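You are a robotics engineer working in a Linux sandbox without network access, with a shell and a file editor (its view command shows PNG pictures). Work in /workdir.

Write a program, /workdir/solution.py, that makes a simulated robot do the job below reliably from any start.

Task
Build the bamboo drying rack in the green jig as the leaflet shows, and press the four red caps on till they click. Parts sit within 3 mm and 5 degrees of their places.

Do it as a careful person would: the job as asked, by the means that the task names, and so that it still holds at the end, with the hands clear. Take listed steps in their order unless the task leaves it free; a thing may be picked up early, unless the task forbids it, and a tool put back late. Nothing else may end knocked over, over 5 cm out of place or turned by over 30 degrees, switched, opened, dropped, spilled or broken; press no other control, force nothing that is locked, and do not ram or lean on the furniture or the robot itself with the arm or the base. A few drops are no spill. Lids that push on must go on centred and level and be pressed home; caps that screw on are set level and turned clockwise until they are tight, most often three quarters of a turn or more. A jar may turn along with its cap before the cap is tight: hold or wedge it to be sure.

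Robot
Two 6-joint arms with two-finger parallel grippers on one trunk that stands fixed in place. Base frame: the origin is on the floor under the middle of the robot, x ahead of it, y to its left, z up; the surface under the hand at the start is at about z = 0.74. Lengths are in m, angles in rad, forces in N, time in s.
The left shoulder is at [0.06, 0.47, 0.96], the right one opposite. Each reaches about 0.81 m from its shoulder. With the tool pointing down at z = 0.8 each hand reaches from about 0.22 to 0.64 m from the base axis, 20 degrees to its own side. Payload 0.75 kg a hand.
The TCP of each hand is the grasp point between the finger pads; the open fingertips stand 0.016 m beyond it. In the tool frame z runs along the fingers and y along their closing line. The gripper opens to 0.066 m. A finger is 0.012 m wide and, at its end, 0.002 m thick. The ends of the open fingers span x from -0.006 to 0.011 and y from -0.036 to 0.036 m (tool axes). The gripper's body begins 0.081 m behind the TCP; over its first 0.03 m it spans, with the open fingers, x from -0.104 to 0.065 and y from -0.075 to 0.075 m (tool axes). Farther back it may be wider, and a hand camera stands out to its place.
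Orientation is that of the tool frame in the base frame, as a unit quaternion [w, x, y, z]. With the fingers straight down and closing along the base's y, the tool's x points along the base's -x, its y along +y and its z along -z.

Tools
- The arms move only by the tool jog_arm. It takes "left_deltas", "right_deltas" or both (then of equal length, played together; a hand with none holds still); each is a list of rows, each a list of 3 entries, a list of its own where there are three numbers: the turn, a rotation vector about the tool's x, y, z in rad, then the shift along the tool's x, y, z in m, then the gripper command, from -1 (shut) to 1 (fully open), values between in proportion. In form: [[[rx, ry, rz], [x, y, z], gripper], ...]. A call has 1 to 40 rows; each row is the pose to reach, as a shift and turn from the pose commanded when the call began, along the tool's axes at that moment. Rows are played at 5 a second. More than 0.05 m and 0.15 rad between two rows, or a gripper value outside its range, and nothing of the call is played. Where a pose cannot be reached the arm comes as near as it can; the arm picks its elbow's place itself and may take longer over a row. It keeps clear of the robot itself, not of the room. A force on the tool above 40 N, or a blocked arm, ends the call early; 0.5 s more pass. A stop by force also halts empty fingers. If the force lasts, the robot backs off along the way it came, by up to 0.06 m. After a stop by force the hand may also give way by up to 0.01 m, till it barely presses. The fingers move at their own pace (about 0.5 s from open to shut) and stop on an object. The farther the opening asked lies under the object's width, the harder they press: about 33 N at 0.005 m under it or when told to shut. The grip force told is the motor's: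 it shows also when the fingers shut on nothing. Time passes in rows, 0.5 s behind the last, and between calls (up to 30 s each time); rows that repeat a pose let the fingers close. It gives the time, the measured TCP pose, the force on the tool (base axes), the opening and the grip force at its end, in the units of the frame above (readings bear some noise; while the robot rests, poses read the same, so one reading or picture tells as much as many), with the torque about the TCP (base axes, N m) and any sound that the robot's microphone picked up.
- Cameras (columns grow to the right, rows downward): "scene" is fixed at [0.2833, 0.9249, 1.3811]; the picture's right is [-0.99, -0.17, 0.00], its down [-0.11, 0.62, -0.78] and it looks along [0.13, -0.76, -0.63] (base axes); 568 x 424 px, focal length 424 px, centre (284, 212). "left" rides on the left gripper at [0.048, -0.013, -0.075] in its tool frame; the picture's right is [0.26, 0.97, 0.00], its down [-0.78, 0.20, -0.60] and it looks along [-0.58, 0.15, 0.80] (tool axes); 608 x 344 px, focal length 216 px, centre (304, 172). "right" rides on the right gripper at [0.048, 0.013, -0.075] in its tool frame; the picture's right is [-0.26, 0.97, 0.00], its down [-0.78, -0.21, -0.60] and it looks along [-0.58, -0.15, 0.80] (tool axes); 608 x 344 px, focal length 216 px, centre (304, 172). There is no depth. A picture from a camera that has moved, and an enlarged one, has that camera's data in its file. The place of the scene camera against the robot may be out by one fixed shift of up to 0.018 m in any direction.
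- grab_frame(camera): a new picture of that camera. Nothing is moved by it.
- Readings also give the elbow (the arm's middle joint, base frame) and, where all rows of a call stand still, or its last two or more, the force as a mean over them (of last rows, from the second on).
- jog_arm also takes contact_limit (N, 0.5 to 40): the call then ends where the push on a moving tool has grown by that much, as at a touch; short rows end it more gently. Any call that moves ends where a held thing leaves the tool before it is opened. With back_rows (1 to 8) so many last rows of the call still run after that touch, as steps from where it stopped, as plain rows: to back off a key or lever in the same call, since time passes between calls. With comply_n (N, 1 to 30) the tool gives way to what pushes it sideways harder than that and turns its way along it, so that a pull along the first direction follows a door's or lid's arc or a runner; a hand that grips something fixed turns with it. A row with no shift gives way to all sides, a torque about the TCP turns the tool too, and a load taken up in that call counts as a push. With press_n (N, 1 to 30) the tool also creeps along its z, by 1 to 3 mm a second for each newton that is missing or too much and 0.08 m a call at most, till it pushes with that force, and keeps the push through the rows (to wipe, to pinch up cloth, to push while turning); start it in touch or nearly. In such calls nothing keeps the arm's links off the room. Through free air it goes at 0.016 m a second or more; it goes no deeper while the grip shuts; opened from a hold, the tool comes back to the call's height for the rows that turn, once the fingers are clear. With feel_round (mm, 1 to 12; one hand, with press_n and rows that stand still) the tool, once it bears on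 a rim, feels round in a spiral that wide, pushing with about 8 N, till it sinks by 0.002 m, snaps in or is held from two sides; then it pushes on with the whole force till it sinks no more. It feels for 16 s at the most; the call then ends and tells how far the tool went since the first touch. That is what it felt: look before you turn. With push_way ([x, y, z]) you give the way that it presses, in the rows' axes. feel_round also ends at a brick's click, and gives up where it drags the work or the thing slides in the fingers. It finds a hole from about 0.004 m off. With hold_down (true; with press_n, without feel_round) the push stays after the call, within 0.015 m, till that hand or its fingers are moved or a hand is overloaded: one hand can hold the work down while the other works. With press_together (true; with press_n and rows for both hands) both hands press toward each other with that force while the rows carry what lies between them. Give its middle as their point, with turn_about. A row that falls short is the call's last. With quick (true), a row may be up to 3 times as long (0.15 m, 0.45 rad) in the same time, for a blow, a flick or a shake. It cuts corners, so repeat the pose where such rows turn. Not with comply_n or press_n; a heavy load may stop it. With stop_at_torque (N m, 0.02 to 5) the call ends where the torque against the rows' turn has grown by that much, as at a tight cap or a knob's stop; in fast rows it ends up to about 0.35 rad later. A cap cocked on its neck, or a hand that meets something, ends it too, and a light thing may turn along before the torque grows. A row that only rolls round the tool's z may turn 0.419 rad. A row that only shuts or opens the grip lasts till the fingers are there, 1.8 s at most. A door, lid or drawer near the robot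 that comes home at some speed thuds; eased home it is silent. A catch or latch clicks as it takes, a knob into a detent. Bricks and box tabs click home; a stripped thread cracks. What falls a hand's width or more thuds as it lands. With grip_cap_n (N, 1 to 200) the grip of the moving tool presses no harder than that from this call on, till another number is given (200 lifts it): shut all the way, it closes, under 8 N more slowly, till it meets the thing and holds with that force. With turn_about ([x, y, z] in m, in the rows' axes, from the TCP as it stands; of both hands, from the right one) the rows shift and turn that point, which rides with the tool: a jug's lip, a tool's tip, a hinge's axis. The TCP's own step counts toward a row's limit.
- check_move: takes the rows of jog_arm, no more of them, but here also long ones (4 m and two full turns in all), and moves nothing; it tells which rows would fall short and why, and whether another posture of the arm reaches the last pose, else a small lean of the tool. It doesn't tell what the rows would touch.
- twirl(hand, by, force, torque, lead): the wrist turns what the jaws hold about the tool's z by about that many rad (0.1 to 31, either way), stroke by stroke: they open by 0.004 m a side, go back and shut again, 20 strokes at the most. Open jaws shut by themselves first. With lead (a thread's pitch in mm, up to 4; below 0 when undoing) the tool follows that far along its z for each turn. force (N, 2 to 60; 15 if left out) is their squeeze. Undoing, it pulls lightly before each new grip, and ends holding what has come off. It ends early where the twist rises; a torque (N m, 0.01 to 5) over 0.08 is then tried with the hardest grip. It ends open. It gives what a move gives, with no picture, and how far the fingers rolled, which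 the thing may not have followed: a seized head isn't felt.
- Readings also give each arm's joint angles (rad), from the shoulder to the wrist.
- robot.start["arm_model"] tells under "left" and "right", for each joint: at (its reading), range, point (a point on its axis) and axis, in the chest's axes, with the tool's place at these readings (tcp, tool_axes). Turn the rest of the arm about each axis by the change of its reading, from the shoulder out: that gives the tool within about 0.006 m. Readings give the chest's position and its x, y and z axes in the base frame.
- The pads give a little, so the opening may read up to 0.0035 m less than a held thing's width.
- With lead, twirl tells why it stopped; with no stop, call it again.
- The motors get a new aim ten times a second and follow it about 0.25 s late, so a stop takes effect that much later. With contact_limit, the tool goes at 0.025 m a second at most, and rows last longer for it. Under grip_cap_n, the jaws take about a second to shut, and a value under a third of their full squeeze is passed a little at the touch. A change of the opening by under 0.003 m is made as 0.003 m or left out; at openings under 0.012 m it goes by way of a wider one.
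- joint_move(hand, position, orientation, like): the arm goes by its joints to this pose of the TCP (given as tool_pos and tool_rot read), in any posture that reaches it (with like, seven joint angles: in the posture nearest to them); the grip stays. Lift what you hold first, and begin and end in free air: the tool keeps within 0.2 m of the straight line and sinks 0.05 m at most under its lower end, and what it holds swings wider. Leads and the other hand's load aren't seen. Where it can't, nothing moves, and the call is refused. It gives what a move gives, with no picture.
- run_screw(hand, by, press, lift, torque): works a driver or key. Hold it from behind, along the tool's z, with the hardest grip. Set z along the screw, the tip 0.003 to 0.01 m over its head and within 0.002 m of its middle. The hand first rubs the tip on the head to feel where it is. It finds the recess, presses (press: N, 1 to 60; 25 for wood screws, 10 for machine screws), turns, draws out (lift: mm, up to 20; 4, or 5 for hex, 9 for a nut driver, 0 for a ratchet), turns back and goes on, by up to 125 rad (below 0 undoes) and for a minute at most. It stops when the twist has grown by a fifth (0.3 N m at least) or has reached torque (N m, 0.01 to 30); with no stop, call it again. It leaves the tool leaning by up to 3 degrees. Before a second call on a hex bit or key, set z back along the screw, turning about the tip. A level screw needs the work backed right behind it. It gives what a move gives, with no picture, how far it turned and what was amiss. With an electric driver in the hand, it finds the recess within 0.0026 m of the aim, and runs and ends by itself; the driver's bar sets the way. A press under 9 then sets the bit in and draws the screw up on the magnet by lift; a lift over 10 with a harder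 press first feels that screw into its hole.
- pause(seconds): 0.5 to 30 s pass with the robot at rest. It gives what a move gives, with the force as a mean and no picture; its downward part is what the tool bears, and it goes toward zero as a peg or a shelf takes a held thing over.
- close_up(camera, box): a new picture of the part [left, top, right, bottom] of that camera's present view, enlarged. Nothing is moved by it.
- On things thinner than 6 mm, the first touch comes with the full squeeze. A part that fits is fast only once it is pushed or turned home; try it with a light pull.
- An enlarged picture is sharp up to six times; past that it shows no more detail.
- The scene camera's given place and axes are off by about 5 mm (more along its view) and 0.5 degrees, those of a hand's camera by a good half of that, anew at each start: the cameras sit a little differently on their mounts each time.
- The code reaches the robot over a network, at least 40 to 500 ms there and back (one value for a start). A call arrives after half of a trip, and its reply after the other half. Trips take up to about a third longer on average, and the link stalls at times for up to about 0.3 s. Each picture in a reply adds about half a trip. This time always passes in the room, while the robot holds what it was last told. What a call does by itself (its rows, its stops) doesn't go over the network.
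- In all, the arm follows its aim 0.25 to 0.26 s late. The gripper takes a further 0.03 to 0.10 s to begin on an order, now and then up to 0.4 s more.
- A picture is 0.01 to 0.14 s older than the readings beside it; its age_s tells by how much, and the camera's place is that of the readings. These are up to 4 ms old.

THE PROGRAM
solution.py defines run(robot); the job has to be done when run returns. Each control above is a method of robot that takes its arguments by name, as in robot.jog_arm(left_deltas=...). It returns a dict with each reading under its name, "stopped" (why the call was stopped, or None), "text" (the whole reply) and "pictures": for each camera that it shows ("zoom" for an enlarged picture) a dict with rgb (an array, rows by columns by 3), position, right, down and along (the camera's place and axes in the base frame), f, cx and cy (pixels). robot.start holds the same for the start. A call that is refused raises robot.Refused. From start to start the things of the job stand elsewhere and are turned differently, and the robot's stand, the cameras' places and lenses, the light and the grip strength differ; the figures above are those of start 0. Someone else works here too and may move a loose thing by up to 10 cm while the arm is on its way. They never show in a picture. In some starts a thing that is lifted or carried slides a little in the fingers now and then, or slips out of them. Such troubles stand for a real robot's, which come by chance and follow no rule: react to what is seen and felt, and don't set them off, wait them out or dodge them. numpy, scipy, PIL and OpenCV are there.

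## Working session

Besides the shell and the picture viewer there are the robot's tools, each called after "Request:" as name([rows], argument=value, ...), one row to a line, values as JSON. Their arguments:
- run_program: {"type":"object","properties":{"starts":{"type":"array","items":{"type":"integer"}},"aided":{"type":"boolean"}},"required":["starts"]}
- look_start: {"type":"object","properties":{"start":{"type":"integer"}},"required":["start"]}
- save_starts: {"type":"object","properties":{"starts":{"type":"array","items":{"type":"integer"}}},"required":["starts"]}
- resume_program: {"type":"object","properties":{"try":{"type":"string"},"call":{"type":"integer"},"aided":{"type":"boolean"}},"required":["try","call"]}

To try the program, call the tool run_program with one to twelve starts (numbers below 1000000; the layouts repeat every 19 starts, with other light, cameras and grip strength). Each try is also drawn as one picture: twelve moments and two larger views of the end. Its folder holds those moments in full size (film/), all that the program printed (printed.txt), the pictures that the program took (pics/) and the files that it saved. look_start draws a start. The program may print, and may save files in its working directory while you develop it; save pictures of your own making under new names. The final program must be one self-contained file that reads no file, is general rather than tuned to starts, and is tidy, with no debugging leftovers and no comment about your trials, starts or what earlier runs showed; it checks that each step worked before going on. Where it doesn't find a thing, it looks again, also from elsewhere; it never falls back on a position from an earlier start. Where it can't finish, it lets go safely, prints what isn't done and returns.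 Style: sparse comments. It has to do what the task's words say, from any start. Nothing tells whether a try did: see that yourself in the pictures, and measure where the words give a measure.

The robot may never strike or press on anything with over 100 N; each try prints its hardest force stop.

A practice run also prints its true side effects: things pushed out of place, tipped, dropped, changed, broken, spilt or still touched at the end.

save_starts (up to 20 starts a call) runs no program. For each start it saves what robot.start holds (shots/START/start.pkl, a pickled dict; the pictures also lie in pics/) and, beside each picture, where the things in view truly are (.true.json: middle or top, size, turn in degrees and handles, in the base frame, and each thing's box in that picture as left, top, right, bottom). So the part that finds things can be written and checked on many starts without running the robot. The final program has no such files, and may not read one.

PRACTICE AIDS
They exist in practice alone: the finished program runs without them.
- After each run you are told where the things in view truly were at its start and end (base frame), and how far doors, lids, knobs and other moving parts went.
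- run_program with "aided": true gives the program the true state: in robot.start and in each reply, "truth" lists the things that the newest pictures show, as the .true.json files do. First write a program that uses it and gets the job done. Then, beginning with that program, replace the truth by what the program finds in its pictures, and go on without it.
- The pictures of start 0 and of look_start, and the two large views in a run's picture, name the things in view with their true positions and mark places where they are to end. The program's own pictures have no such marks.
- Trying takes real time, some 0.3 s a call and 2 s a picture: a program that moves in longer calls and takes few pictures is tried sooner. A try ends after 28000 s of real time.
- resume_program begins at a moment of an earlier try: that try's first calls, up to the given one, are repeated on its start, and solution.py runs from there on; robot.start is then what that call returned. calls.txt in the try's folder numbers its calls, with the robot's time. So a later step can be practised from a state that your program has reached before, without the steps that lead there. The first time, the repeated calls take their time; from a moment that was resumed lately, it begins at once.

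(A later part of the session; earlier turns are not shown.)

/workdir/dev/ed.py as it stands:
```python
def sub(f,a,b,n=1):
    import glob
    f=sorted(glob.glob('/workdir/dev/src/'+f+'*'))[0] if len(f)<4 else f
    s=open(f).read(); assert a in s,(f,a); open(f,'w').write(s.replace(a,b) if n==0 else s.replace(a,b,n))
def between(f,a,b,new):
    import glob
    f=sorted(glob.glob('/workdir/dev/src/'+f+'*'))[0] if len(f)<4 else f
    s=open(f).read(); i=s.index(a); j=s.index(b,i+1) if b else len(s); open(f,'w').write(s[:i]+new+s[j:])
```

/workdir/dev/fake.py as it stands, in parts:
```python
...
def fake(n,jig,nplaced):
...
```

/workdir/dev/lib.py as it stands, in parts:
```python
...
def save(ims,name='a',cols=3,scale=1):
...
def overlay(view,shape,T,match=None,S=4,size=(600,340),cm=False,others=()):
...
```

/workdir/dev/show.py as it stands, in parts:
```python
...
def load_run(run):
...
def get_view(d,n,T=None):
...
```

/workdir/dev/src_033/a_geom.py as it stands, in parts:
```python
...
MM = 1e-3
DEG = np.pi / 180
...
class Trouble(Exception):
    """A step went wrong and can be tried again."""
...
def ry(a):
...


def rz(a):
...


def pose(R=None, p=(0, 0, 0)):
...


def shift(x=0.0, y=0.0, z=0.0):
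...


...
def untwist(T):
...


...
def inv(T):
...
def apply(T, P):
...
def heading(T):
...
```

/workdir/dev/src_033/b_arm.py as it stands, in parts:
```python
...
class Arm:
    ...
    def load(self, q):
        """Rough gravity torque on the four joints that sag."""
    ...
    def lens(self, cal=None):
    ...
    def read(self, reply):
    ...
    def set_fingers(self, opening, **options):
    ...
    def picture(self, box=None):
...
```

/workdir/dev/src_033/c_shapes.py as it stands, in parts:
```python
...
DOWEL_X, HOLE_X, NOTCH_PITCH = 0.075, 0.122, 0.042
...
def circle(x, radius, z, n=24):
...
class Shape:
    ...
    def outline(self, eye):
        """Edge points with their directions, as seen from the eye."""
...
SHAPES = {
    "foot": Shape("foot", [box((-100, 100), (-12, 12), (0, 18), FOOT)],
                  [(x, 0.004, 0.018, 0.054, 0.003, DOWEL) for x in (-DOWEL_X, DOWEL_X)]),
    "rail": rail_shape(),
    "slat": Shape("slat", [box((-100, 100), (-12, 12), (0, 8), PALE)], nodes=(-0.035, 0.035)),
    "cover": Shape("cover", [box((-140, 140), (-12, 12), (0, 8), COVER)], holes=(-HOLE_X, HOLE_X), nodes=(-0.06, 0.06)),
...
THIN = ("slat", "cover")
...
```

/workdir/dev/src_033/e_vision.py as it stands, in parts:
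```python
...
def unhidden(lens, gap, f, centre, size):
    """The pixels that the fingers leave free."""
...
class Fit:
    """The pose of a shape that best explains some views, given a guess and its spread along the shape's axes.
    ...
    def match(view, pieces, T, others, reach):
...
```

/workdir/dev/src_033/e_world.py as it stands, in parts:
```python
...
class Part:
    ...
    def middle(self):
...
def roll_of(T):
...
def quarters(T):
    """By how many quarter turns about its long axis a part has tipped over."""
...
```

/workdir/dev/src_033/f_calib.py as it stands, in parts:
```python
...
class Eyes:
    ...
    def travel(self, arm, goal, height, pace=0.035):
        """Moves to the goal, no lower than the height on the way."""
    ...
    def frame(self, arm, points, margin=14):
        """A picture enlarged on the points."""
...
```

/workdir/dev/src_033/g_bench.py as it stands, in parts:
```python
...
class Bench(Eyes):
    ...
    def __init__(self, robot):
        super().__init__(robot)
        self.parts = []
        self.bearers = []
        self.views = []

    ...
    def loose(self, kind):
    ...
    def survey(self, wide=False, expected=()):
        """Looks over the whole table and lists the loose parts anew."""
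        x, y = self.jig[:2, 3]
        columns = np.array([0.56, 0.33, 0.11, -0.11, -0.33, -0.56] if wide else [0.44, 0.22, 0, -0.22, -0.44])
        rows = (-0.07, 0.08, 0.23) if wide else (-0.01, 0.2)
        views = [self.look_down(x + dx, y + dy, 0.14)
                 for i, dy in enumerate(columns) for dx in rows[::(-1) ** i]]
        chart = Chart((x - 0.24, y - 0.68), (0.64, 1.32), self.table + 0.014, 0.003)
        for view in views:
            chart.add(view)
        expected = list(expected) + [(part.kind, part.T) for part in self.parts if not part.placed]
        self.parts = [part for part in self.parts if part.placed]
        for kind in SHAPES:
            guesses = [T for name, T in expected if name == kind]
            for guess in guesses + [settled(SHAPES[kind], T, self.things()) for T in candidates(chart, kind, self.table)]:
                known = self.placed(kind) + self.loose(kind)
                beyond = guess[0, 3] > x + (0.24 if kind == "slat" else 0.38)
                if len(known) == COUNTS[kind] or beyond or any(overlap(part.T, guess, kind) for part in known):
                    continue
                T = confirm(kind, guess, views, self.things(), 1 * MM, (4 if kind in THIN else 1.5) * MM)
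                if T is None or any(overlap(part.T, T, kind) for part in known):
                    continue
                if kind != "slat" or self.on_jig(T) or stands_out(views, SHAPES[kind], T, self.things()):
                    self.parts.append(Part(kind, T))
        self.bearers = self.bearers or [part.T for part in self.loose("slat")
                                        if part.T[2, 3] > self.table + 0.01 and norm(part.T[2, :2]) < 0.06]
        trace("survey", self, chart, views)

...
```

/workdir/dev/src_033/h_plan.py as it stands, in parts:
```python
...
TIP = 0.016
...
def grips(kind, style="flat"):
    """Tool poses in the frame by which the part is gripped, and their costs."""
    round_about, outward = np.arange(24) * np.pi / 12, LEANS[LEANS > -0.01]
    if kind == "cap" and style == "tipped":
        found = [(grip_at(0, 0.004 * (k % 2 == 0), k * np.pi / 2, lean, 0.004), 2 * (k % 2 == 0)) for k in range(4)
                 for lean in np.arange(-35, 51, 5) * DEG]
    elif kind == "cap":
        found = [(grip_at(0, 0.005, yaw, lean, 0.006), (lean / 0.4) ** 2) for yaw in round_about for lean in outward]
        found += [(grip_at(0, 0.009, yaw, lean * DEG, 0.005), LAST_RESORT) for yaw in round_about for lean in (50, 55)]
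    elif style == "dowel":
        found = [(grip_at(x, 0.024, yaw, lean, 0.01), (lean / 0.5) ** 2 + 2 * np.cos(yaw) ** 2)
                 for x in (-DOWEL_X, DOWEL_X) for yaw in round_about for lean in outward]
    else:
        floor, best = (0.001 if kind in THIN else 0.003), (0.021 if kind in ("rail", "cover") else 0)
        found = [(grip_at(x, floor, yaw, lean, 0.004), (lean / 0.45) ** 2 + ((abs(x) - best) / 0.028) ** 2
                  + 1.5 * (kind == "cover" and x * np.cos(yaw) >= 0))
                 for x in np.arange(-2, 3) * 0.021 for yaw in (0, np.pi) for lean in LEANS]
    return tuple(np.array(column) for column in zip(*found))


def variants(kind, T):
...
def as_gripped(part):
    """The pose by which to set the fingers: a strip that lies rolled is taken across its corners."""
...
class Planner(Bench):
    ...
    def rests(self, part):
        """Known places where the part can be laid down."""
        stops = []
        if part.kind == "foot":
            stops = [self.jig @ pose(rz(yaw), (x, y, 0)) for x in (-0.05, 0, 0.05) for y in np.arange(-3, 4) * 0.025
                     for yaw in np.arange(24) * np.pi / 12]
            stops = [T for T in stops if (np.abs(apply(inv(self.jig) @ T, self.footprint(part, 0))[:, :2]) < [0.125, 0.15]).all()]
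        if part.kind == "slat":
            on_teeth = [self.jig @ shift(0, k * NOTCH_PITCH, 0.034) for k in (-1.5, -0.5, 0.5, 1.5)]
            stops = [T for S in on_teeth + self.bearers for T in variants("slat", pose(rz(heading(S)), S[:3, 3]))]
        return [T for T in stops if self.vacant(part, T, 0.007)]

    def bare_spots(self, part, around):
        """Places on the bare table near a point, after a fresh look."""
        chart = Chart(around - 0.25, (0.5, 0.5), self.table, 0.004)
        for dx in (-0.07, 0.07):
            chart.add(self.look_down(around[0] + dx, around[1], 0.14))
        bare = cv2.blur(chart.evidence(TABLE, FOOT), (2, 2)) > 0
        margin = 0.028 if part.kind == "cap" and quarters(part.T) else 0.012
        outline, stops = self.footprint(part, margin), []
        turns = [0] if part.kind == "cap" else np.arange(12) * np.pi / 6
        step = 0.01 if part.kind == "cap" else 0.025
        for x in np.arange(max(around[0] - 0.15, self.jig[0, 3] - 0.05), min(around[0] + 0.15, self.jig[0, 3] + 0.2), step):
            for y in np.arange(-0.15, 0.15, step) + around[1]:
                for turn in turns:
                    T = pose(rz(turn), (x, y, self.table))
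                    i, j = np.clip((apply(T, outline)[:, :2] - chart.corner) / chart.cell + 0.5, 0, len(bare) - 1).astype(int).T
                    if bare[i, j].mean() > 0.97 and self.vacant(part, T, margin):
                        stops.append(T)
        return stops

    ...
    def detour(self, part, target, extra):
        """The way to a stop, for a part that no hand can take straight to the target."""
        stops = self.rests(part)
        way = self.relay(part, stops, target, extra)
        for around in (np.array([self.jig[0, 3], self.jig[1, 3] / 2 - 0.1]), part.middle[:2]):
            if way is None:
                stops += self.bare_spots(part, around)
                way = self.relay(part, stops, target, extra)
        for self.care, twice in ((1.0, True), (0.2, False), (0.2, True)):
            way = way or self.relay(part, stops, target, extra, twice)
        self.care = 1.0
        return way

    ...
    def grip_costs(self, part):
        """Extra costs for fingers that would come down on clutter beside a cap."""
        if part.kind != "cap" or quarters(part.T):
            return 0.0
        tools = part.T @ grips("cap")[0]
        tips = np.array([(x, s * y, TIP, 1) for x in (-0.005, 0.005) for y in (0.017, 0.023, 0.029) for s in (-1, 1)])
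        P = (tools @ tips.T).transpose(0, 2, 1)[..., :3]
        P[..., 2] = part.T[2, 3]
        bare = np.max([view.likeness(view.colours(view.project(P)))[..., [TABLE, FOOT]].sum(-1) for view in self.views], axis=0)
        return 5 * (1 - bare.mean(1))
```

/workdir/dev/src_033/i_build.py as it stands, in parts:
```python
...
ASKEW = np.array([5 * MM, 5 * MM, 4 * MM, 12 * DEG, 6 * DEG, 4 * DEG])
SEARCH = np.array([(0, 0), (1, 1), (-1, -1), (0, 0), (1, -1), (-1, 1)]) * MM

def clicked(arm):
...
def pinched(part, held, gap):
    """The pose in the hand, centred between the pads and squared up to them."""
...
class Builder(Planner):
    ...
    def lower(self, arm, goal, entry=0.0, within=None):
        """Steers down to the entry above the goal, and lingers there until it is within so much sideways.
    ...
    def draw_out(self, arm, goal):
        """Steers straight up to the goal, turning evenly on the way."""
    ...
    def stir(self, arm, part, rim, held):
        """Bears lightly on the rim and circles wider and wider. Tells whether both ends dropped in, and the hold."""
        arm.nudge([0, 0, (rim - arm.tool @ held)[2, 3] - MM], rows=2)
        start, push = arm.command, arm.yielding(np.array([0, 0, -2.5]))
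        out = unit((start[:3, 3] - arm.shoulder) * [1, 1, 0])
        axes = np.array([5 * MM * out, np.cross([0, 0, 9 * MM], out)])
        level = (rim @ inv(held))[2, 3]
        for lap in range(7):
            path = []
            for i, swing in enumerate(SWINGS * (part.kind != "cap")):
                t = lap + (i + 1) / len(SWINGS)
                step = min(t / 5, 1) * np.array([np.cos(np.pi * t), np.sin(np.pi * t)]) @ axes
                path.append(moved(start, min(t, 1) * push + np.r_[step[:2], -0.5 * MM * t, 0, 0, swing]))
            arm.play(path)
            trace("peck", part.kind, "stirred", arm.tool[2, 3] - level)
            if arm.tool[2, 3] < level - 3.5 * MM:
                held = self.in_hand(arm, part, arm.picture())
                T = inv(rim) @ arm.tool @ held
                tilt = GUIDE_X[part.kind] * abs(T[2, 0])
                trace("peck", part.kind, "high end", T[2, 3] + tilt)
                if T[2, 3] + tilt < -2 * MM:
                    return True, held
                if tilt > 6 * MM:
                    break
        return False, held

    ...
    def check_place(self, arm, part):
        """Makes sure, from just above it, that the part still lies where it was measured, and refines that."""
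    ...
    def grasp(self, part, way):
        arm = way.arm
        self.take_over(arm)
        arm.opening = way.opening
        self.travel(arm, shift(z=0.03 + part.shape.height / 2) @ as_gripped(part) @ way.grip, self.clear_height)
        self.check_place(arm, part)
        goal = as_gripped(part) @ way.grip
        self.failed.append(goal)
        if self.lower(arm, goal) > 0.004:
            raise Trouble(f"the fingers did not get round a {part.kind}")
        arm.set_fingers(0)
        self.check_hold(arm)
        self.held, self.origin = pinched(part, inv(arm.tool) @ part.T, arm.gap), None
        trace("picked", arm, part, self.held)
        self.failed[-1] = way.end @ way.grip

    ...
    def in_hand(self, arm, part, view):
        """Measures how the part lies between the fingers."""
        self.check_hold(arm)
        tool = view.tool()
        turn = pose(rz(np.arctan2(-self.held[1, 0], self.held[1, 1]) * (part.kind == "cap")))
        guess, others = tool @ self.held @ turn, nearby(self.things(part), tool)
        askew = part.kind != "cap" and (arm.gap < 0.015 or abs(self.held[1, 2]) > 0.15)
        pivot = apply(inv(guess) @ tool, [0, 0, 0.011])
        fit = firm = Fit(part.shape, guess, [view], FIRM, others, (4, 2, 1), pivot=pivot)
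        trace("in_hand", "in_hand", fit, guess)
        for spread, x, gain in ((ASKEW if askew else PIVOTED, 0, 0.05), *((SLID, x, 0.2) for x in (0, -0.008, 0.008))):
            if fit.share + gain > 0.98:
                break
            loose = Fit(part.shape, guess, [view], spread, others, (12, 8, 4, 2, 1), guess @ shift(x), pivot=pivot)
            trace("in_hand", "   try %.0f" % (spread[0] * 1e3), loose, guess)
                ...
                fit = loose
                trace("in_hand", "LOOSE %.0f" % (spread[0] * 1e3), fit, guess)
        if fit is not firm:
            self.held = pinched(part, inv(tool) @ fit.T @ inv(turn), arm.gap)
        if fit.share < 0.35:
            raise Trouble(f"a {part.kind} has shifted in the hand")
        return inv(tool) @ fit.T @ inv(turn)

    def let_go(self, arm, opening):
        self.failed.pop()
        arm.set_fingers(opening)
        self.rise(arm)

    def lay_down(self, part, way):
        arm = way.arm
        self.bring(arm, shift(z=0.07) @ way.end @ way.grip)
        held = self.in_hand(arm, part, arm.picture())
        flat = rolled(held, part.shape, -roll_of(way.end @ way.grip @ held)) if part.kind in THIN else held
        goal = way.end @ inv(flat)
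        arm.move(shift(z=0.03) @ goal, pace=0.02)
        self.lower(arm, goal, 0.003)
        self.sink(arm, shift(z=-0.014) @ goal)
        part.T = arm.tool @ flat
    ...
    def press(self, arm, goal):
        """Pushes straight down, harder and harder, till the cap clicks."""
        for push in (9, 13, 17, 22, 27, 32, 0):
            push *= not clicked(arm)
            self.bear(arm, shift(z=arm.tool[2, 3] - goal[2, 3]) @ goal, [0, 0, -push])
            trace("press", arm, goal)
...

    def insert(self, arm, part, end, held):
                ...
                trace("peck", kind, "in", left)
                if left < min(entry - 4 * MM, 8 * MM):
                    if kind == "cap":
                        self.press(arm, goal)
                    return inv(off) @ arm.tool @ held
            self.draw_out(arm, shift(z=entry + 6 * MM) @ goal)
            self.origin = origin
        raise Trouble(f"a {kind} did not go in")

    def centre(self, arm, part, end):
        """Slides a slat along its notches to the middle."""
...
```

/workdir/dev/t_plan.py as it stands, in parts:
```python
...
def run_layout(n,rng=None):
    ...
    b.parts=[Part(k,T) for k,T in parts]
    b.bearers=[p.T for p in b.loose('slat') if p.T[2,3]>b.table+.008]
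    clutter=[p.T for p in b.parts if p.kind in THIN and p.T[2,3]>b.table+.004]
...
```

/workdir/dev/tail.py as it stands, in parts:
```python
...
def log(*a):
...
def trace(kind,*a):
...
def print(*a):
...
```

```bash
cd /workdir; cat > dev/caperr.py <<'E'
import pickle,sys,re,glob,numpy as np
np.set_printoptions(precision=1,suppress=True)
out=[]
for r in sys.argv[1:]:
  for run in sorted(glob.glob('/workdir/runs/%s*'%r)):
    try: d=pickle.load(open(run+'/dbg.pkl','rb'))
    except Exception: continue
    if not d['truths']: continue
    L=open(run+'/log.txt').read().splitlines(); J={j[0]:j for j in d['joints']}; s=''
    for i,l in enumerate(L):
        if 'PECK cap stirred' in l and 'PECK cap stirred' not in L[i-1]:
            n=int(l.split()[1][1:])-2; laps=0
            while 'PECK cap stirred' in L[i+laps]: laps+=1
            if n not in d['truths']: continue
            tool=J[n][8]; ts=d['truths'][n]
            caps=[np.array(t[1]) for t in ts if t[0]=='dowel cap' and t[1][2]>.811]
            m=max(k for k in d['truths'] if k<=n and sum(t[0]=='dowelled foot' for t in d['truths'][k])==2)
            dow=[np.array(t[1][:2])+s_*.075*np.array([-np.sin(np.radians(t[2])),np.cos(np.radians(t[2]))]) for t in d['truths'][m] if t[0]=='dowelled foot' for s_ in(-1,1)]
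            if not caps: continue
            e=min((caps[0][:2]-x for x in dow),key=np.linalg.norm)*1e3
            y=tool[:2,1]/np.linalg.norm(tool[:2,1]); x=np.array([-y[1],y[0]]); x*=np.sign(x@tool[:2,0])
            out.append((e@x,e@y,laps)); s+=' [%d %s%.0f %.1f %.1f n%d]'%(n,J[n][1][0],np.degrees(np.arccos(-tool[2,2])),e@x,e@y,laps)
    print(run.split('/')[-1],s)
o=np.array(out); print(o.mean(0),o.std(0))
E
python dev/caperr.py 024 025 026 027 028 033
```

```text
Traceback (most recent call last):
  File "/workdir/dev/caperr.py", line 9, in <module>
    L=open(run+'/log.txt').read().splitlines(); J={j[0]:j for j in d['joints']}; s=''
                                                                   ~^^^^^^^^^^
KeyError: 'joints'
```

```bash
cd /workdir; sed -i "s/if not d\['truths'\]: continue/if not d.get('truths') or not d.get('joints') or len(d['joints'][0])<9: continue/" dev/caperr.py; python dev/caperr.py 024 025 026 027 028 033
```

```text
027_start11  [1186 l20 0.9 -0.5 n2] [1281 l20 1.4 0.0 n3] [1355 r24 3.5 0.7 n3] [1406 r10 0.5 0.9 n2]
027_start18  [1010 l15 1.9 -0.5 n3] [1119 l14 0.0 0.0 n3] [1170 r40 -0.7 0.7 n2] [1215 r20 1.7 -1.0 n2]
027_start2  [847 l25 1.9 -0.5 n3] [905 l35 1.0 0.3 n6] [965 r40 0.9 -0.5 n1] [1012 r25 2.7 0.7 n2]
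027_start6  [753 l35 1.0 -0.0 n3] [844 l5 0.7 -0.7 n3] [899 r25 2.2 -0.2 n2] [948 r36 2.2 -0.1 n2]
028_start27  [884 l0 1.0 1.0 n1] [933 l25 0.4 1.4 n6] [989 l35 1.2 0.7 n3] [1043 r45 1.7 -1.0 n2]
028_start29  [1030 l15 3.1 -0.7 n4]
028_start33 
028_start34 
033_start24  [903 l35 1.9 0.5 n3] [995 l20 2.6 1.5 n2] [1048 r25 0.7 0.7 n1] [1156 r5 0.5 0.9 n1]
033_start29 
033_start33  [1109 l25 1.7 -1.0 n1] [1199 l20 1.4 -0.0 n2] [1251 r30 -1.4 1.4 n1] [1297 r40 1.0 0.3 n1]
033_start34  [796 l14 2.0 1.0 n3] [840 l25 1.4 1.4 n4] [955 l1 -0.0 0.0 n2] [1044 l9 0.9 -0.5 n1]
[1.3 0.2 2.4] [1.  0.7 1.3]
```

```bash
cd /workdir; python dev/show.py 033_start34 386 389 390 2>&1 | tail -2; grep -h "  press" runs/033_start33/log.txt runs/033_start24/log.txt | cut -c8-90 | head -40
```

```text
#1118   press [-0.9  0.7  0.7] lag 11.7 F [ 3.4 -1.2  7.7] gap 17.6 heard: snap
#1119   press [-0.5 -0.5  0.9] lag 0.3 F [0.3 0.9 1.4] gap 17.6 heard: snap
#1209   press [-0.8  0.1  0.4] lag 7.1 F [ 1.8 -0.6  5.6] gap 17.8 
#1210   press [-1.   0.7  0.4] lag 10.8 F [ 4.3 -2.   6.9] gap 17.8 
#1211   press [-0.8  1.7 -0.3] lag 13.4 F [ 7.2 -3.7  9.2] gap 17.8 heard: snap
#1212   press [-0.5  0.4 -0.4] lag -0.1 F [ 1.5  0.3 -0.5] gap 18.0 heard: snap
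#1260   press [-0.2 -2.9  1.7] lag 19.8 F [-0.2 -1.2  9.2] gap 17.3 heard: snap
#1261   press [ 0.7 -1.4  1.7] lag -0.0 F [1.5 1.6 3.1] gap 17.3 heard: snap
#1308   press [-0.2 -0.6  1.5] lag 18.1 F [ 1.5  1.3 10.7] gap 18.0 heard: snap
#1309   press [0.2 0.9 2.6] lag 1.1 F [-1.4  0.3  1.1] gap 18.0 heard: snap
#913   press [-1.1  0.8 -0.1] lag 12.3 F [ 8.1 -0.7  7. ] gap 18.1 heard: snap
#914   press [-0.3 -0.6  1.5] lag 1.6 F [ 1.1 -0.2  0.4] gap 18.1 heard: snap
#1006   press [-0.9 -0.6  1.3] lag 7.2 F [ 3.3 -2.2  4.8] gap 17.8 
#1007   press [-1.6 -0.5  1.2] lag 10.1 F [ 5.9 -3.7  7.4] gap 17.8 
#1008   press [-1.9 -0.3  1.1] lag 13.3 F [ 9.4 -6.2 10. ] gap 17.8 
#1009   press [-2.   0.8  0.6] lag 16.5 F [ 9.  -7.9  8.2] gap 17.8 heard: snap
#1010   press [-1.5  0.   1. ] lag 0.4 F [ 2.1  0.2 -3.6] gap 17.8 heard: snap
#1058   press [ 0.4 -1.6  1.2] lag 18.8 F [1.  0.5 9.3] gap 17.6 heard: snap
#1059   press [ 0.2 -1.8  1.3] lag 0.1 F [-4.6 -4.8 -0.2] gap 17.6 heard: snap
#1164   press [-0.2 -1.3  2.8] lag 13.2 F [-2.3 -1.4  9.9] gap 17.6 
#1165   press [-0.5 -1.1  1.7] lag 18.0 F [-0.1 -0.7 14.4] gap 17.6 heard: snap
#1166   press [-0.5 -1.2  2. ] lag 0.3 F [-3.2 -4.6 -0.8] gap 17.6 heard: snap
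```

View /workdir/pics/a.png

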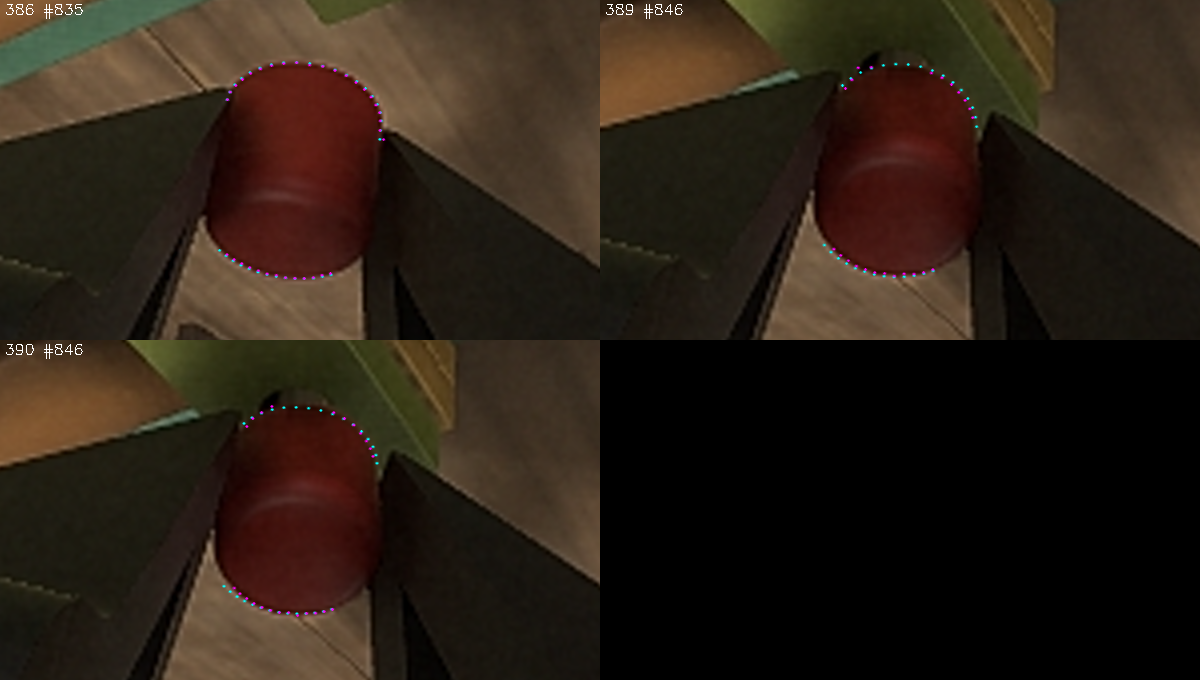

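```bash
cd /workdir; python - <<'E'
import pickle,numpy as np
d=pickle.load(open('runs/033_start34/dbg.pkl','rb'))
f=d['fits'][388]; n,T,fo,c=f['views'][0]
X=np.linalg.inv(T)@f['T']@[0,0,.009,1]; print(n,fo*X[:2]/X[2]+c,X)
E
cat > solution.py <<'E'
import pickle
def run(robot):
    r=robot.close_up(camera="left",box=[226,72,378,158])
    pickle.dump(r["pictures"],open("z.pkl","wb"))
E
sed -n 844,847p runs/033_start34/calls.txt
```

```text
846 [298.86838877 146.20367851] [-0.00219953 -0.01201309  0.10271972  1.        ]
844 1179.5 s jog_arm
845 1181.9 s jog_arm
846 1182.0 s grab_frame
847 1183.4 s jog_arm
```

```bash
cd /workdir; sed -i 's/226,72,378,158/223,103,375,189/' solution.py
```

```text
(no output)
```

Request:
resume_program(try="033_start34", call=845)

```text
start 34: the program ran to its end; ended at 1182 s after 1 calls; force stops 0; side effects: sr cap3 is still touched; picture: runs/034_start34/film.png
truly, at the start (base frame, m): dowelled foot middle [0.602, 0.366, 0.767], turned 162.0 degrees; notched rail middle [0.441, 0.52, 0.748], turned 6.0 degrees; green cover strip middle [0.436, 0.642, 0.756], turned -3.0 degrees; dowelled foot middle [0.607, 0.035, 0.767], turned -5.0 degrees; notched rail middle [0.458, 0.588, 0.748], turned 1.0 degrees; green cover strip middle [0.44, 0.727, 0.75], turned 0.0 degrees; bamboo slat middle [0.398, 0.113, 0.756], turned -5.0 degrees; bamboo slat middle [0.415, 0.051, 0.756], turned 0.0 degrees; bamboo slat middle [0.413, 0.003, 0.756], turned 2.0 degrees; bamboo slat middle [0.408, -0.064, 0.756], turned 2.0 degrees; bamboo slat middle [0.379, -0.125, 0.756], turned -6.0 degrees; dowel cap middle [0.557, 0.132, 0.749], turned 35.0 degrees; dowel cap middle [0.513, -0.167, 0.749], turned 14.0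 degrees; dowel cap middle [0.707, 0.145, 0.749], turned 84.0 degrees; dowel cap middle [0.546, 0.054, 0.749], turned -53.0 degrees; red cracker pack middle [0.36, -0.225, 0.75], turned -2.0 degrees
truly, at the end (base frame, m): dowelled foot middle [0.409, 0.193, 0.779], turned 90.0 degrees; notched rail middle [0.484, 0.315, 0.778], turned -90.0 degrees; green cover strip middle [0.485, 0.314, 0.79], turned -90.0 degrees; dowelled foot middle [0.409, 0.437, 0.779], turned -90.0 degrees; notched rail middle [0.334, 0.316, 0.778], turned -90.0 degrees; green cover strip middle [0.334, 0.315, 0.79], turned -90.0 degrees; bamboo slat middle [0.409, 0.399, 0.782], turned 0.0 degrees; bamboo slat middle [0.409, 0.358, 0.782], turned 0.0 degrees; bamboo slat middle [0.408, 0.316, 0.782], turned 0.0 degrees; bamboo slat middle [0.409, 0.274, 0.782], turned 0.0 degrees; bamboo slat middle [0.409, 0.232, 0.782], turned 0.0 degrees; dowel cap middle [0.484, 0.437, 0.803], turned 64.0 degrees; dowel cap middle [0.513, -0.167, 0.749], turned 14.0 degrees; dowel cap middle [0.707, 0.145, 0.749], turned 84.0 degrees; dowel cap middle [0.332, 0.436, 0.811], turned 27.0 degrees; noodle cracker box right front ear middle [0.325, -0.466, 0.741], turned to -0.0 degrees (shut 90.0, open 0.0)
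truly, parts that move: noodle cracker box right front ear turns from 90 (shut) to 0 (open) degrees: -0 at the start, -0 to -0 on the way, -0 at the end
```

```bash
cd /workdir; cat dev/fake.py; cat dev/show.py; ls runs/034_start34/pics | tail -2
```

```text
exec(open('/workdir/dev/show.py').read().split("if __name__")[0])
np.set_printoptions(precision=1,suppress=True,linewidth=200)
class FakeRobot:
    def __init__(s,n): s.start=pickle.load(open('/workdir/shots/%d/start.pkl'%(n%19),'rb'))
def fake(n,jig,nplaced):
    b=Builder(FakeRobot(n)); b.jig=jig; b.table=jig[2,3]-.012
    for k,s in SEATS[:nplaced]:
        p=Part(k,jig@s); p.seat=s; b.parts.append(p)
    return b
def where(T): return '%s yaw %.1f roll %.1f pitch %.1f'%(T[:3,3]*1e3,heading(T)/DEG,roll_of(T)/DEG,np.arcsin(T[2,0])/DEG)
# usage: show.py RUN fit ids... [c = class map]
exec(open('/workdir/dev/lib.py').read())
def load_run(run):
    run='/workdir/runs/'+run
    d=pickle.load(open(run+'/dbg.pkl','rb'))
    files=[f for f in sorted(glob.glob(run+'/pics/*.png'),key=lambda f:int(os.path.basename(f).split('_')[0])) if not os.path.basename(f).startswith('000')]
    d['file']=dict(zip(sorted(d['views']),files)); d['cache']={}
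    return d
def get_view(d,n,T=None):
    v=d['views'][n]; w=View.__new__(View)
    w.rgb=cv2.imread(d['file'][n])[...,::-1].copy(); w.f=v['f']; w.centre=v['centre']; w.T=v['T'] if T is None else T; w.size=np.array(w.rgb.shape[1::-1]); w.n=n
    w.arm=None; w.free=np.ones(w.rgb.shape[:2],np.uint8)
    if v['hand']:
        w.arm=FakeArm(); w.arm.tint=v['tint']; w.free=unhidden(v['lens'],v['gap'],w.f,w.centre,w.size)
    return w
def shape_of(n): return JIG if n=='jig' else SHAPES[n]
if __name__=='__main__':
    d=load_run(sys.argv[1]); ims=[]; cm='c' in sys.argv
    for a in sys.argv[2:]:
        if a=='c': continue
        if a[0]=='#': ims.append(get_view(d,int(a[1:])).rgb); continue
        f=d['fits'][int(a)]
        for (n,T,_,_),m,e in zip(f['views'],f['matches'],f['errors']):
            im=overlay(get_view(d,n,T),shape_of(f['pieces'][0][0]),shift(*e[:3])@f['T'],(None,m),cm=cm)
            cv2.putText(im,'%s #%d'%(a,n),(4,14),0,.5,(255,255,255)); ims.append(im)
    save(ims,cols=2 if len(ims)<5 else 3,scale=1 if len(ims)<5 else .8)
905_zoom.json
905_zoom.png
```

```bash
cd /workdir; cat dev/lib.py | head -30; cat > dev/t_cock.py <<'E'
exec(open('/workdir/dev/fake.py').read())
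d=load_run('033_start34'); f=d['fits'][388]; n,T,_,_=f['views'][0]
v=get_view(d,n,T); z=pickle.load(open('/workdir/runs/034_start34/z.pkl','rb'))['zoom']
v.rgb=np.asarray(z['rgb']); v.f=z['f']; v.centre=np.array([z['cx'],z['cy']])-.5; v.size=np.array(v.rgb.shape[1::-1])
v.free=unhidden(d['views'][n]['lens'],d['views'][n]['gap'],v.f,v.centre,v.size)
f0=d['fits'][386]; guess=T@inv(f0['views'][0][1])@f0['T']
sh=SHAPES['cap']; ims=[]; piv=np.array([0,0,.011])
for spread,p in (([2.5,.4,2.5,1,.7,.4],0),([2.5,.4,2.5,1,5,.4],0),([2.5,.4,2.5,1,15,.4],0),([2.5,.4,2.5,1,15,.4],20),([2.5,.4,2.5,1,15,.4],-20)):
    s=np.array(spread)*[MM,MM,MM,DEG,DEG,DEG]
    fit=Fit(sh,guess,[v],s,[],(4,2,1),guess@shift(*piv)@pose(ry(p*DEG))@shift(*-piv),pivot=piv)
    e=untwist(inv(guess)@fit.T); print(spread,p,e[:3]*1e3,e[3:]/DEG,fit.share,fit.support,np.sqrt(np.diag(fit.covariance))*[1e3,1e3,1e3,57,57,57])
    ims.append(overlay(v,sh,fit.T,(None,Fit.match(v,[(sh,np.eye(4))],fit.T,[],.001))))
save([ims[0],ims[-1]],cols=2)
E
python dev/t_cock.py
```

```text
import pickle,glob,sys,os
import numpy as np
np.set_printoptions(precision=4,suppress=True,linewidth=200)
def trace(*a): pass
_src=''.join(open(f).read() for f in sorted(glob.glob('/workdir/dev/src/*.py')))
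exec(compile(_src,'src','exec'))
def load_views(path):
    d=pickle.load(open(path+'/views.pkl','rb'))
    vs=[]
    for v in d['views']:
        w=View.__new__(View); w.__dict__.update(v); w.arm=None; w.size=np.array(w.rgb.shape[1::-1]); vs.append(w)
    d['views']=vs
    return d
KIND={'dowelled foot':'foot','notched rail':'rail','green cover strip':'cover','bamboo slat':'slat','dowel cap':'cap'}
def truth_pose(t):
    k=KIND[t['name']]; h={'foot':.054}.get(k,SHAPES[k].height)
    return k,pose(rz((t['yaw']+(90 if k=='foot' else 0))*DEG),np.array(t['centre'])-[0,0,h/2])
def save(ims,name='a',cols=3,scale=1):
    H=max(i.shape[0] for i in ims);W=max(i.shape[1] for i in ims)
    rows=(len(ims)+cols-1)//cols
    o=np.zeros((rows*H,min(cols,len(ims))*W,3),np.uint8)
    for j,i in enumerate(ims): o[j//cols*H:j//cols*H+i.shape[0],j%cols*W:j%cols*W+i.shape[1]]=i
    if scale!=1: o=cv2.resize(o,None,fx=scale,fy=scale,interpolation=cv2.INTER_AREA if scale<1 else cv2.INTER_LINEAR)
    cv2.imwrite('/workdir/pics/%s.png'%name,o[...,::-1])
class FakeArm: pass
def add_tint(d):
    for h in HANDS:
        a=FakeArm(); a.hand=h; cs=[]
        for v in d['views'][:d['n0']]:
            if v.hand==h:
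[2.5, 0.4, 2.5, 1, 0.7, 0.4] 0 [ 3.4 -0.5  0.3] [-0.4 -0.2 -0. ] 0.7941176470588235 27 [0.5 0.2 0.3 0.9 0.7 0.4]Traceback (most recent call last):
  File "/workdir/dev/t_cock.py", line 12, in <module>
    ims.append(overlay(v,sh,fit.T,(None,Fit.match(v,[(sh,np.eye(4))],fit.T,[],.001))))
               ~~~~~~~^^^^^^^^^^^^^^^^^^^^^^^^^^^^^^^^^^^^^^^^^^^^^^^^^^^^^^^^^^^^^^^
  File "<string>", line 47, in overlay
ValueError: setting an array element with a sequence. The requested array has an inhomogeneous shape after 1 dimensions. The detected shape was (34,) + inhomogeneous part.
```

View /workdir/pics/a.png

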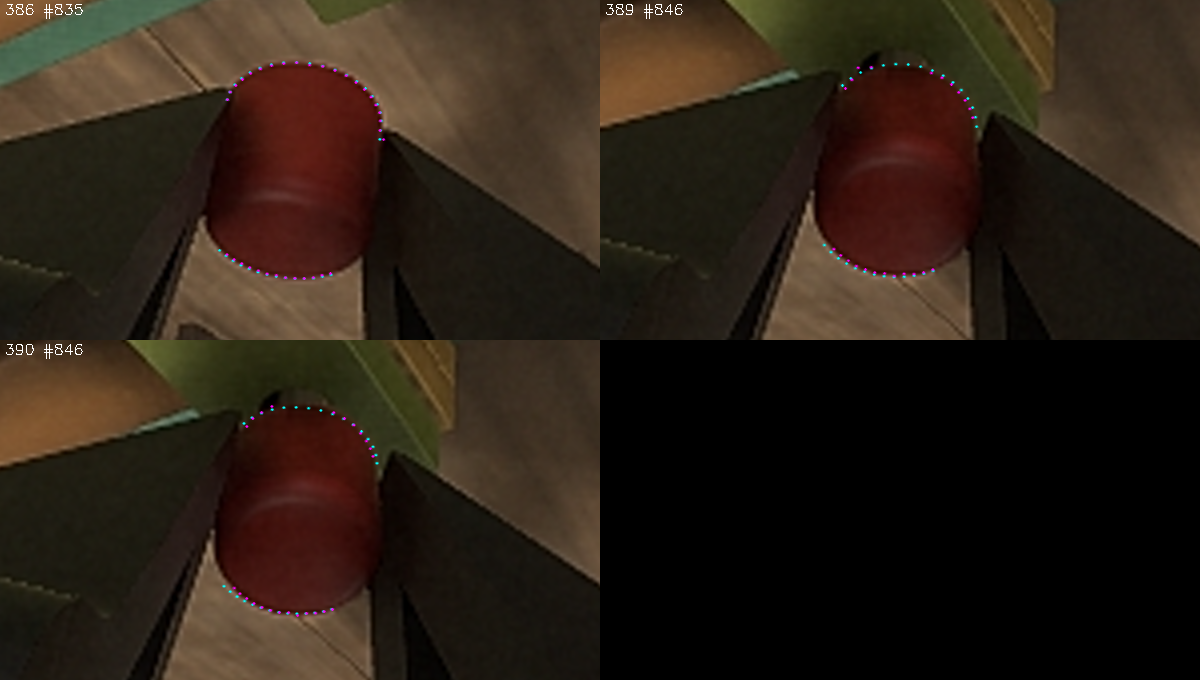

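```bash
cd /workdir; sed -i 's/(None,Fit.match(v,\[(sh,np.eye(4))\],fit.T,\[\],.001))/(None,Fit.match(v,[(sh,np.eye(4))],fit.T,[],.001)[1])/' dev/t_cock.py; python dev/t_cock.py
```

```text
[2.5, 0.4, 2.5, 1, 0.7, 0.4] 0 [ 3.4 -0.5  0.3] [-0.4 -0.2 -0. ] 0.7941176470588235 27 [0.5 0.2 0.3 0.9 0.7 0.4]
[2.5, 0.4, 2.5, 1, 5, 0.4] 0 [ 5.8  0.1 -0.2] [ -0.5 -13.6   0. ] 1.0 32 [0.4 0.1 0.5 0.8 2.9 0.4]
[2.5, 0.4, 2.5, 1, 15, 0.4] 0 [ 5.3 -0.   1.1] [ -0.3 -21.2   0. ] 0.9666666666666667 29 [0.3 0.1 1.  0.8 3.5 0.4]
[2.5, 0.4, 2.5, 1, 15, 0.4] 20 [ 5.3 -0.   1.1] [ -0.3 -21.2   0. ] 0.9666666666666667 29 [0.3 0.1 1.  0.8 3.5 0.4]
[2.5, 0.4, 2.5, 1, 15, 0.4] -20 [ 5.3 -0.   1.1] [ -0.3 -21.2   0. ] 0.9666666666666667 29 [0.3 0.1 1.  0.8 3.5 0.4]
```

View /workdir/pics/a.png

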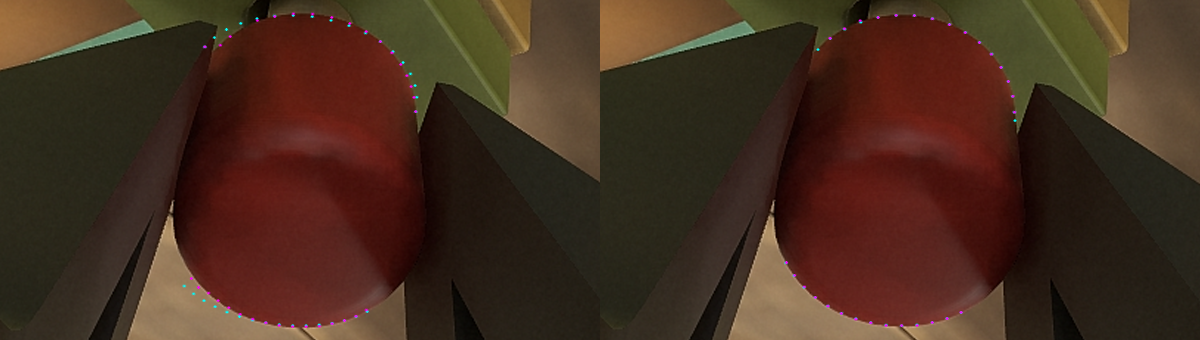

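```bash
cd /workdir; python - <<'E'
exec(open('dev/ed.py').read())
# caps in the hand
sub('i_','''SEARCH = np.array''','''CAP_HELD = [np.array([2.5 * MM, 0.4 * MM, 2.5 * MM, DEG, pitch * DEG, 0.4 * DEG]) for pitch in (0.7, 15)]
COCKED = np.cos(8 * DEG)
SEARCH = np.array''')
sub('i_','''        if fit is not firm:
            self.held = pinched(part, inv(tool) @ fit.T @ inv(turn), arm.gap)
        if fit.share < 0.35:
            raise Trouble(f"a {part.kind} has shifted in the hand")
        return inv(tool) @ fit.T @ inv(turn)
''','''        if fit.share < 0.35:
            raise Trouble(f"a {part.kind} has shifted in the hand")
        T = self.cap_in_hand(arm, shift(*apply(fit.T, pivot) - apply(guess, pivot)) @ guess, pivot) if part.kind == "cap" else fit.T
        held = inv(tool) @ T @ inv(turn)
        if fit is not firm or part.kind == "cap":
            self.held = pinched(part, held, arm.gap)
        return held

    def cap_in_hand(self, arm, guess, pivot):
        """Only an enlarged picture tells how near the camera a cap is, and whether it has turned between the pads."""
        cap = SHAPES["cap"]
        view = self.frame(arm, apply(guess, cap.outline(apply(inv(guess), arm.tool @ arm.lens())[:3, 3] if False else apply(inv(guess) @ arm.tool, arm.lens()[:3, 3]))[0]), 10)
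        straight, turned = (Fit(cap, guess, [view], spread, reaches=(4, 2, 1), pivot=pivot) for spread in CAP_HELD)
        trace("in_hand", "   cap", straight, guess)
        trace("in_hand", "   cap turned", turned, guess)
        fit = turned if (inv(guess) @ turned.T)[2, 2] < COCKED else straight
        return fit.T if fit.share > 0.6 else guess
''')
sub('i_','''apply(guess, cap.outline(apply(inv(guess), arm.tool @ arm.lens())[:3, 3] if False else apply(inv(guess) @ arm.tool, arm.lens()[:3, 3]))[0]), 10)''','''apply(guess, np.vstack([circle(0, 0.0095, z)[0] for z in (0, cap.height)])), 10)''')
sub('i_','''                if T[2, 3] + tilt < -2 * MM:
                    return True, held
                if tilt > 6 * MM:
                    break
''','''                if part.kind == "cap" and T[2, 2] < COCKED or tilt > 6 * MM and T[2, 3] + tilt > -2 * MM:
                    break
                if T[2, 3] + tilt < -2 * MM:
                    return True, held
''')
sub('i_','''                if left < min(entry - 4 * MM, 8 * MM):
                    if kind == "cap":
                        self.press(arm, goal)
                    return inv(off) @ arm.tool @ held
            self.draw_out(arm, shift(z=entry + 6 * MM) @ goal)
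''','''                if kind == "cap":
                    held = self.in_hand(arm, part, arm.picture())
                if left < min(entry - 4 * MM, 8 * MM) and (kind != "cap" or (arm.tool @ held)[2, 2] > COCKED):
                    if kind == "cap":
                        self.press(arm, goal)
                    return inv(off) @ arm.tool @ held
            self.draw_out(arm, shift(z=entry + 2 * MM) @ arm.tool if kind == "cap" else shift(z=entry + 6 * MM) @ goal)
''')
sub('i_','''            push *= not clicked(arm)
''','''            push *= not clicked(arm) and arm.tool[2, 3] > goal[2, 3] - 3 * MM
''')
# narrow retry
between('i_','''        arm.opening = way.opening
        self.travel(arm, shift(z=0.03 + part''','''        arm.set_fingers(0)
        self.check_hold''','''        self.failed.append(as_gripped(part) @ way.grip)
        for arm.opening in (way.opening, 2 * part.shape.bounds[1, 1] + 0.007):
            self.travel(arm, shift(z=0.03 + part.shape.height / 2) @ as_gripped(part) @ way.grip, self.clear_height)
            self.check_place(arm, part)
            if self.lower(arm, as_gripped(part) @ way.grip) < 0.004:
                break
        else:
            raise Trouble(f"the fingers did not get round a {part.kind}")
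''')
# bearers for covers, margins
sub('g_','''        self.bearers = []
''','''        self.bearers = {}
''')
sub('g_','''        self.bearers = self.bearers or [part.T for part in self.loose("slat")
                                        if part.T[2, 3] > self.table + 0.01 and norm(part.T[2, :2]) < 0.06]
''','''        for kind in THIN:
            self.bearers.setdefault(kind, [part.T for part in self.loose(kind)
                                           if part.T[2, 3] > self.table + 0.008 and norm(part.T[2, :2]) < 0.03])
''')
sub('h_','''        if part.kind == "slat":
            on_teeth = [self.jig @ shift(0, k * NOTCH_PITCH, 0.034) for k in (-1.5, -0.5, 0.5, 1.5)]
            stops = [T for S in on_teeth + self.bearers for T in variants("slat", pose(rz(heading(S)), S[:3, 3]))]
''','''        if part.kind in THIN:
            on_teeth = [self.jig @ shift(0, k * NOTCH_PITCH, 0.034) for k in (-1.5, -0.5, 0.5, 1.5) if part.kind == "slat"]
            stops = [T for S in on_teeth + self.bearers[part.kind] for T in variants(part.kind, pose(rz(heading(S)), S[:3, 3]))]
''')
sub('h_','''        margin = 0.028 if part.kind == "cap" and quarters(part.T) else 0.012
''','''        margin = 0.012 if part.kind == "cap" and not quarters(part.T) else 0.024
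''')
sub('h_','''        for around in (np.array([self.jig[0, 3], self.jig[1, 3] / 2 - 0.1]), part.middle[:2]):
''','''        places = np.array([self.jig[0, 3], self.jig[1, 3] / 2 - 0.1]), part.middle[:2]
        for around in places[::-1 if part.kind in ("rail", "cover") else 1]:
''')
sub('h_','''        """Extra costs for fingers that would come down on clutter beside a cap."""
''','''        """Extra costs for fingers that would come down on clutter beside a cap, or hold a rolled strip off centre."""
        if part.kind in THIN and abs(roll_of(part.T)) > 12 * DEG and not quarters(part.T):
            return (apply(grips(part.kind)[0].transpose(1, 2, 0), 0) if False else (grips(part.kind)[0] @ [0, 0, TIP, 1])[:, 0] / 0.015) ** 2
''')
sub('h_','''(apply(grips(part.kind)[0].transpose(1, 2, 0), 0) if False else (grips(part.kind)[0] @ [0, 0, TIP, 1])[:, 0] / 0.015) ** 2''','''((grips(part.kind)[0] @ [0, 0, TIP, 1])[:, 0] / 0.02) ** 2''')
s=open('dev/t_plan.py').read()
s=s.replace("b.bearers=[p.T for p in b.loose('slat') if p.T[2,3]>b.table+.008]","b.bearers={k:[p.T for p in b.loose(k) if p.T[2,3]>b.table+.01] for k in THIN}")
open('dev/t_plan.py','w').write(s)
E
grep -n "def footprint" -A8 dev/src/h_plan.py; grep -n "def pinched" -A10 dev/src/i_build.py
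```

```text
148:    def footprint(self, part, margin):
149-        length, width = part.shape.bounds[1, :2] + margin
150-        return np.array([(x, y, 0) for x in np.linspace(-length, length, int(length / 0.005) + 2)
151-                         for y in np.linspace(-width, width, int(width / 0.006) + 2)])
152-
153-    def vacant(self, part, T, margin):
154-        P = apply(T, self.footprint(part, margin)) + [0, 0, 0.004]
155-        return all(shape.distance(apply(inv(S), P)).min() > 0.002 for shape, S in nearby(self.things(part), T))
156-
27:def pinched(part, held, gap):
28-    """The pose in the hand, centred between the pads and squared up to them."""
29-    x, _, z = apply(inv(held), [0, 0, 0.011])
30-    if part.kind == "cap" or part.kind == "foot" and gap < 0.015:
31-        pinch, closing = [round(x / DOWEL_X) * DOWEL_X, 0, z], held[1, :3] * [1, 1, 0]
32-    else:
33-        pinch, closing = [x, 0, part.shape.height / 2], held[1, :3] * [0, 1, abs(held[1, 2]) > 0.15]
34-    R = rot(np.cross(held[:3, :3] @ unit(closing), [0, 1, 0])) @ held[:3, :3]
35-    return pose(R, apply(held, pinch) * [1, 0, 1] - R @ pinch)
36-
37-
```

```bash
cd /workdir; python - <<'E'
exec(open('dev/ed.py').read())
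sub('h_','''        margin = 0.012 if part.kind == "cap" and not quarters(part.T) else 0.024
''','''        margin = np.array([0.012, 0.024]) if part.kind != "cap" else 0.028 if quarters(part.T) else 0.012
''')
E
grep "confirm cap" runs/033_start24/log.txt | awk '$2=="#74"||$2=="#1089"||$2=="#1127"' | cut -c8-150; grep adjust runs/033_start24/log.txt | tail -1
```

```text
#74 confirm cap fit 70 [657.7 120.6 738.5] yaw -1.7 roll 0.0 pitch 0.0 share 0.99 shown 1.00 colour 0.97
#74 confirm cap fit 71 [ 624.2 -283.7  738.1] yaw 1.4 roll -0.0 pitch 0.0 share 0.98 shown 1.00 colour 0.96
#74 confirm cap fit 72 [ 645.5 -104.   738.3] yaw -1.0 roll 0.0 pitch 0.0 share 0.98 shown 1.00 colour 0.96
#1089 confirm cap fit 445 [331.3  -2.1 802.2] yaw 132.6 roll 90.0 pitch 0.0 share 0.11 shown 1.00 colour 0.00
#1127 confirm cap fit 448 [338.6   3.5 802.1] yaw -25.2 roll 90.0 pitch -0.0 share 0.15 shown 1.00 colour 0.00
#1127 confirm cap fit 452 [392.2 -44.1 737.4] yaw 5.2 roll 0.0 pitch 0.0 share 0.93 shown 1.00 colour 0.96
  80.8 #53 adjust 24 cost 172 [407.9 121.6 750.6] yaw 0.4 roll 0.0 pitch 0.0 [ 1.8  0.5  0.1 -6.6  1.3  0.6] [-0.2  0.8 -0.3  2.1 -1.   0.2]
```

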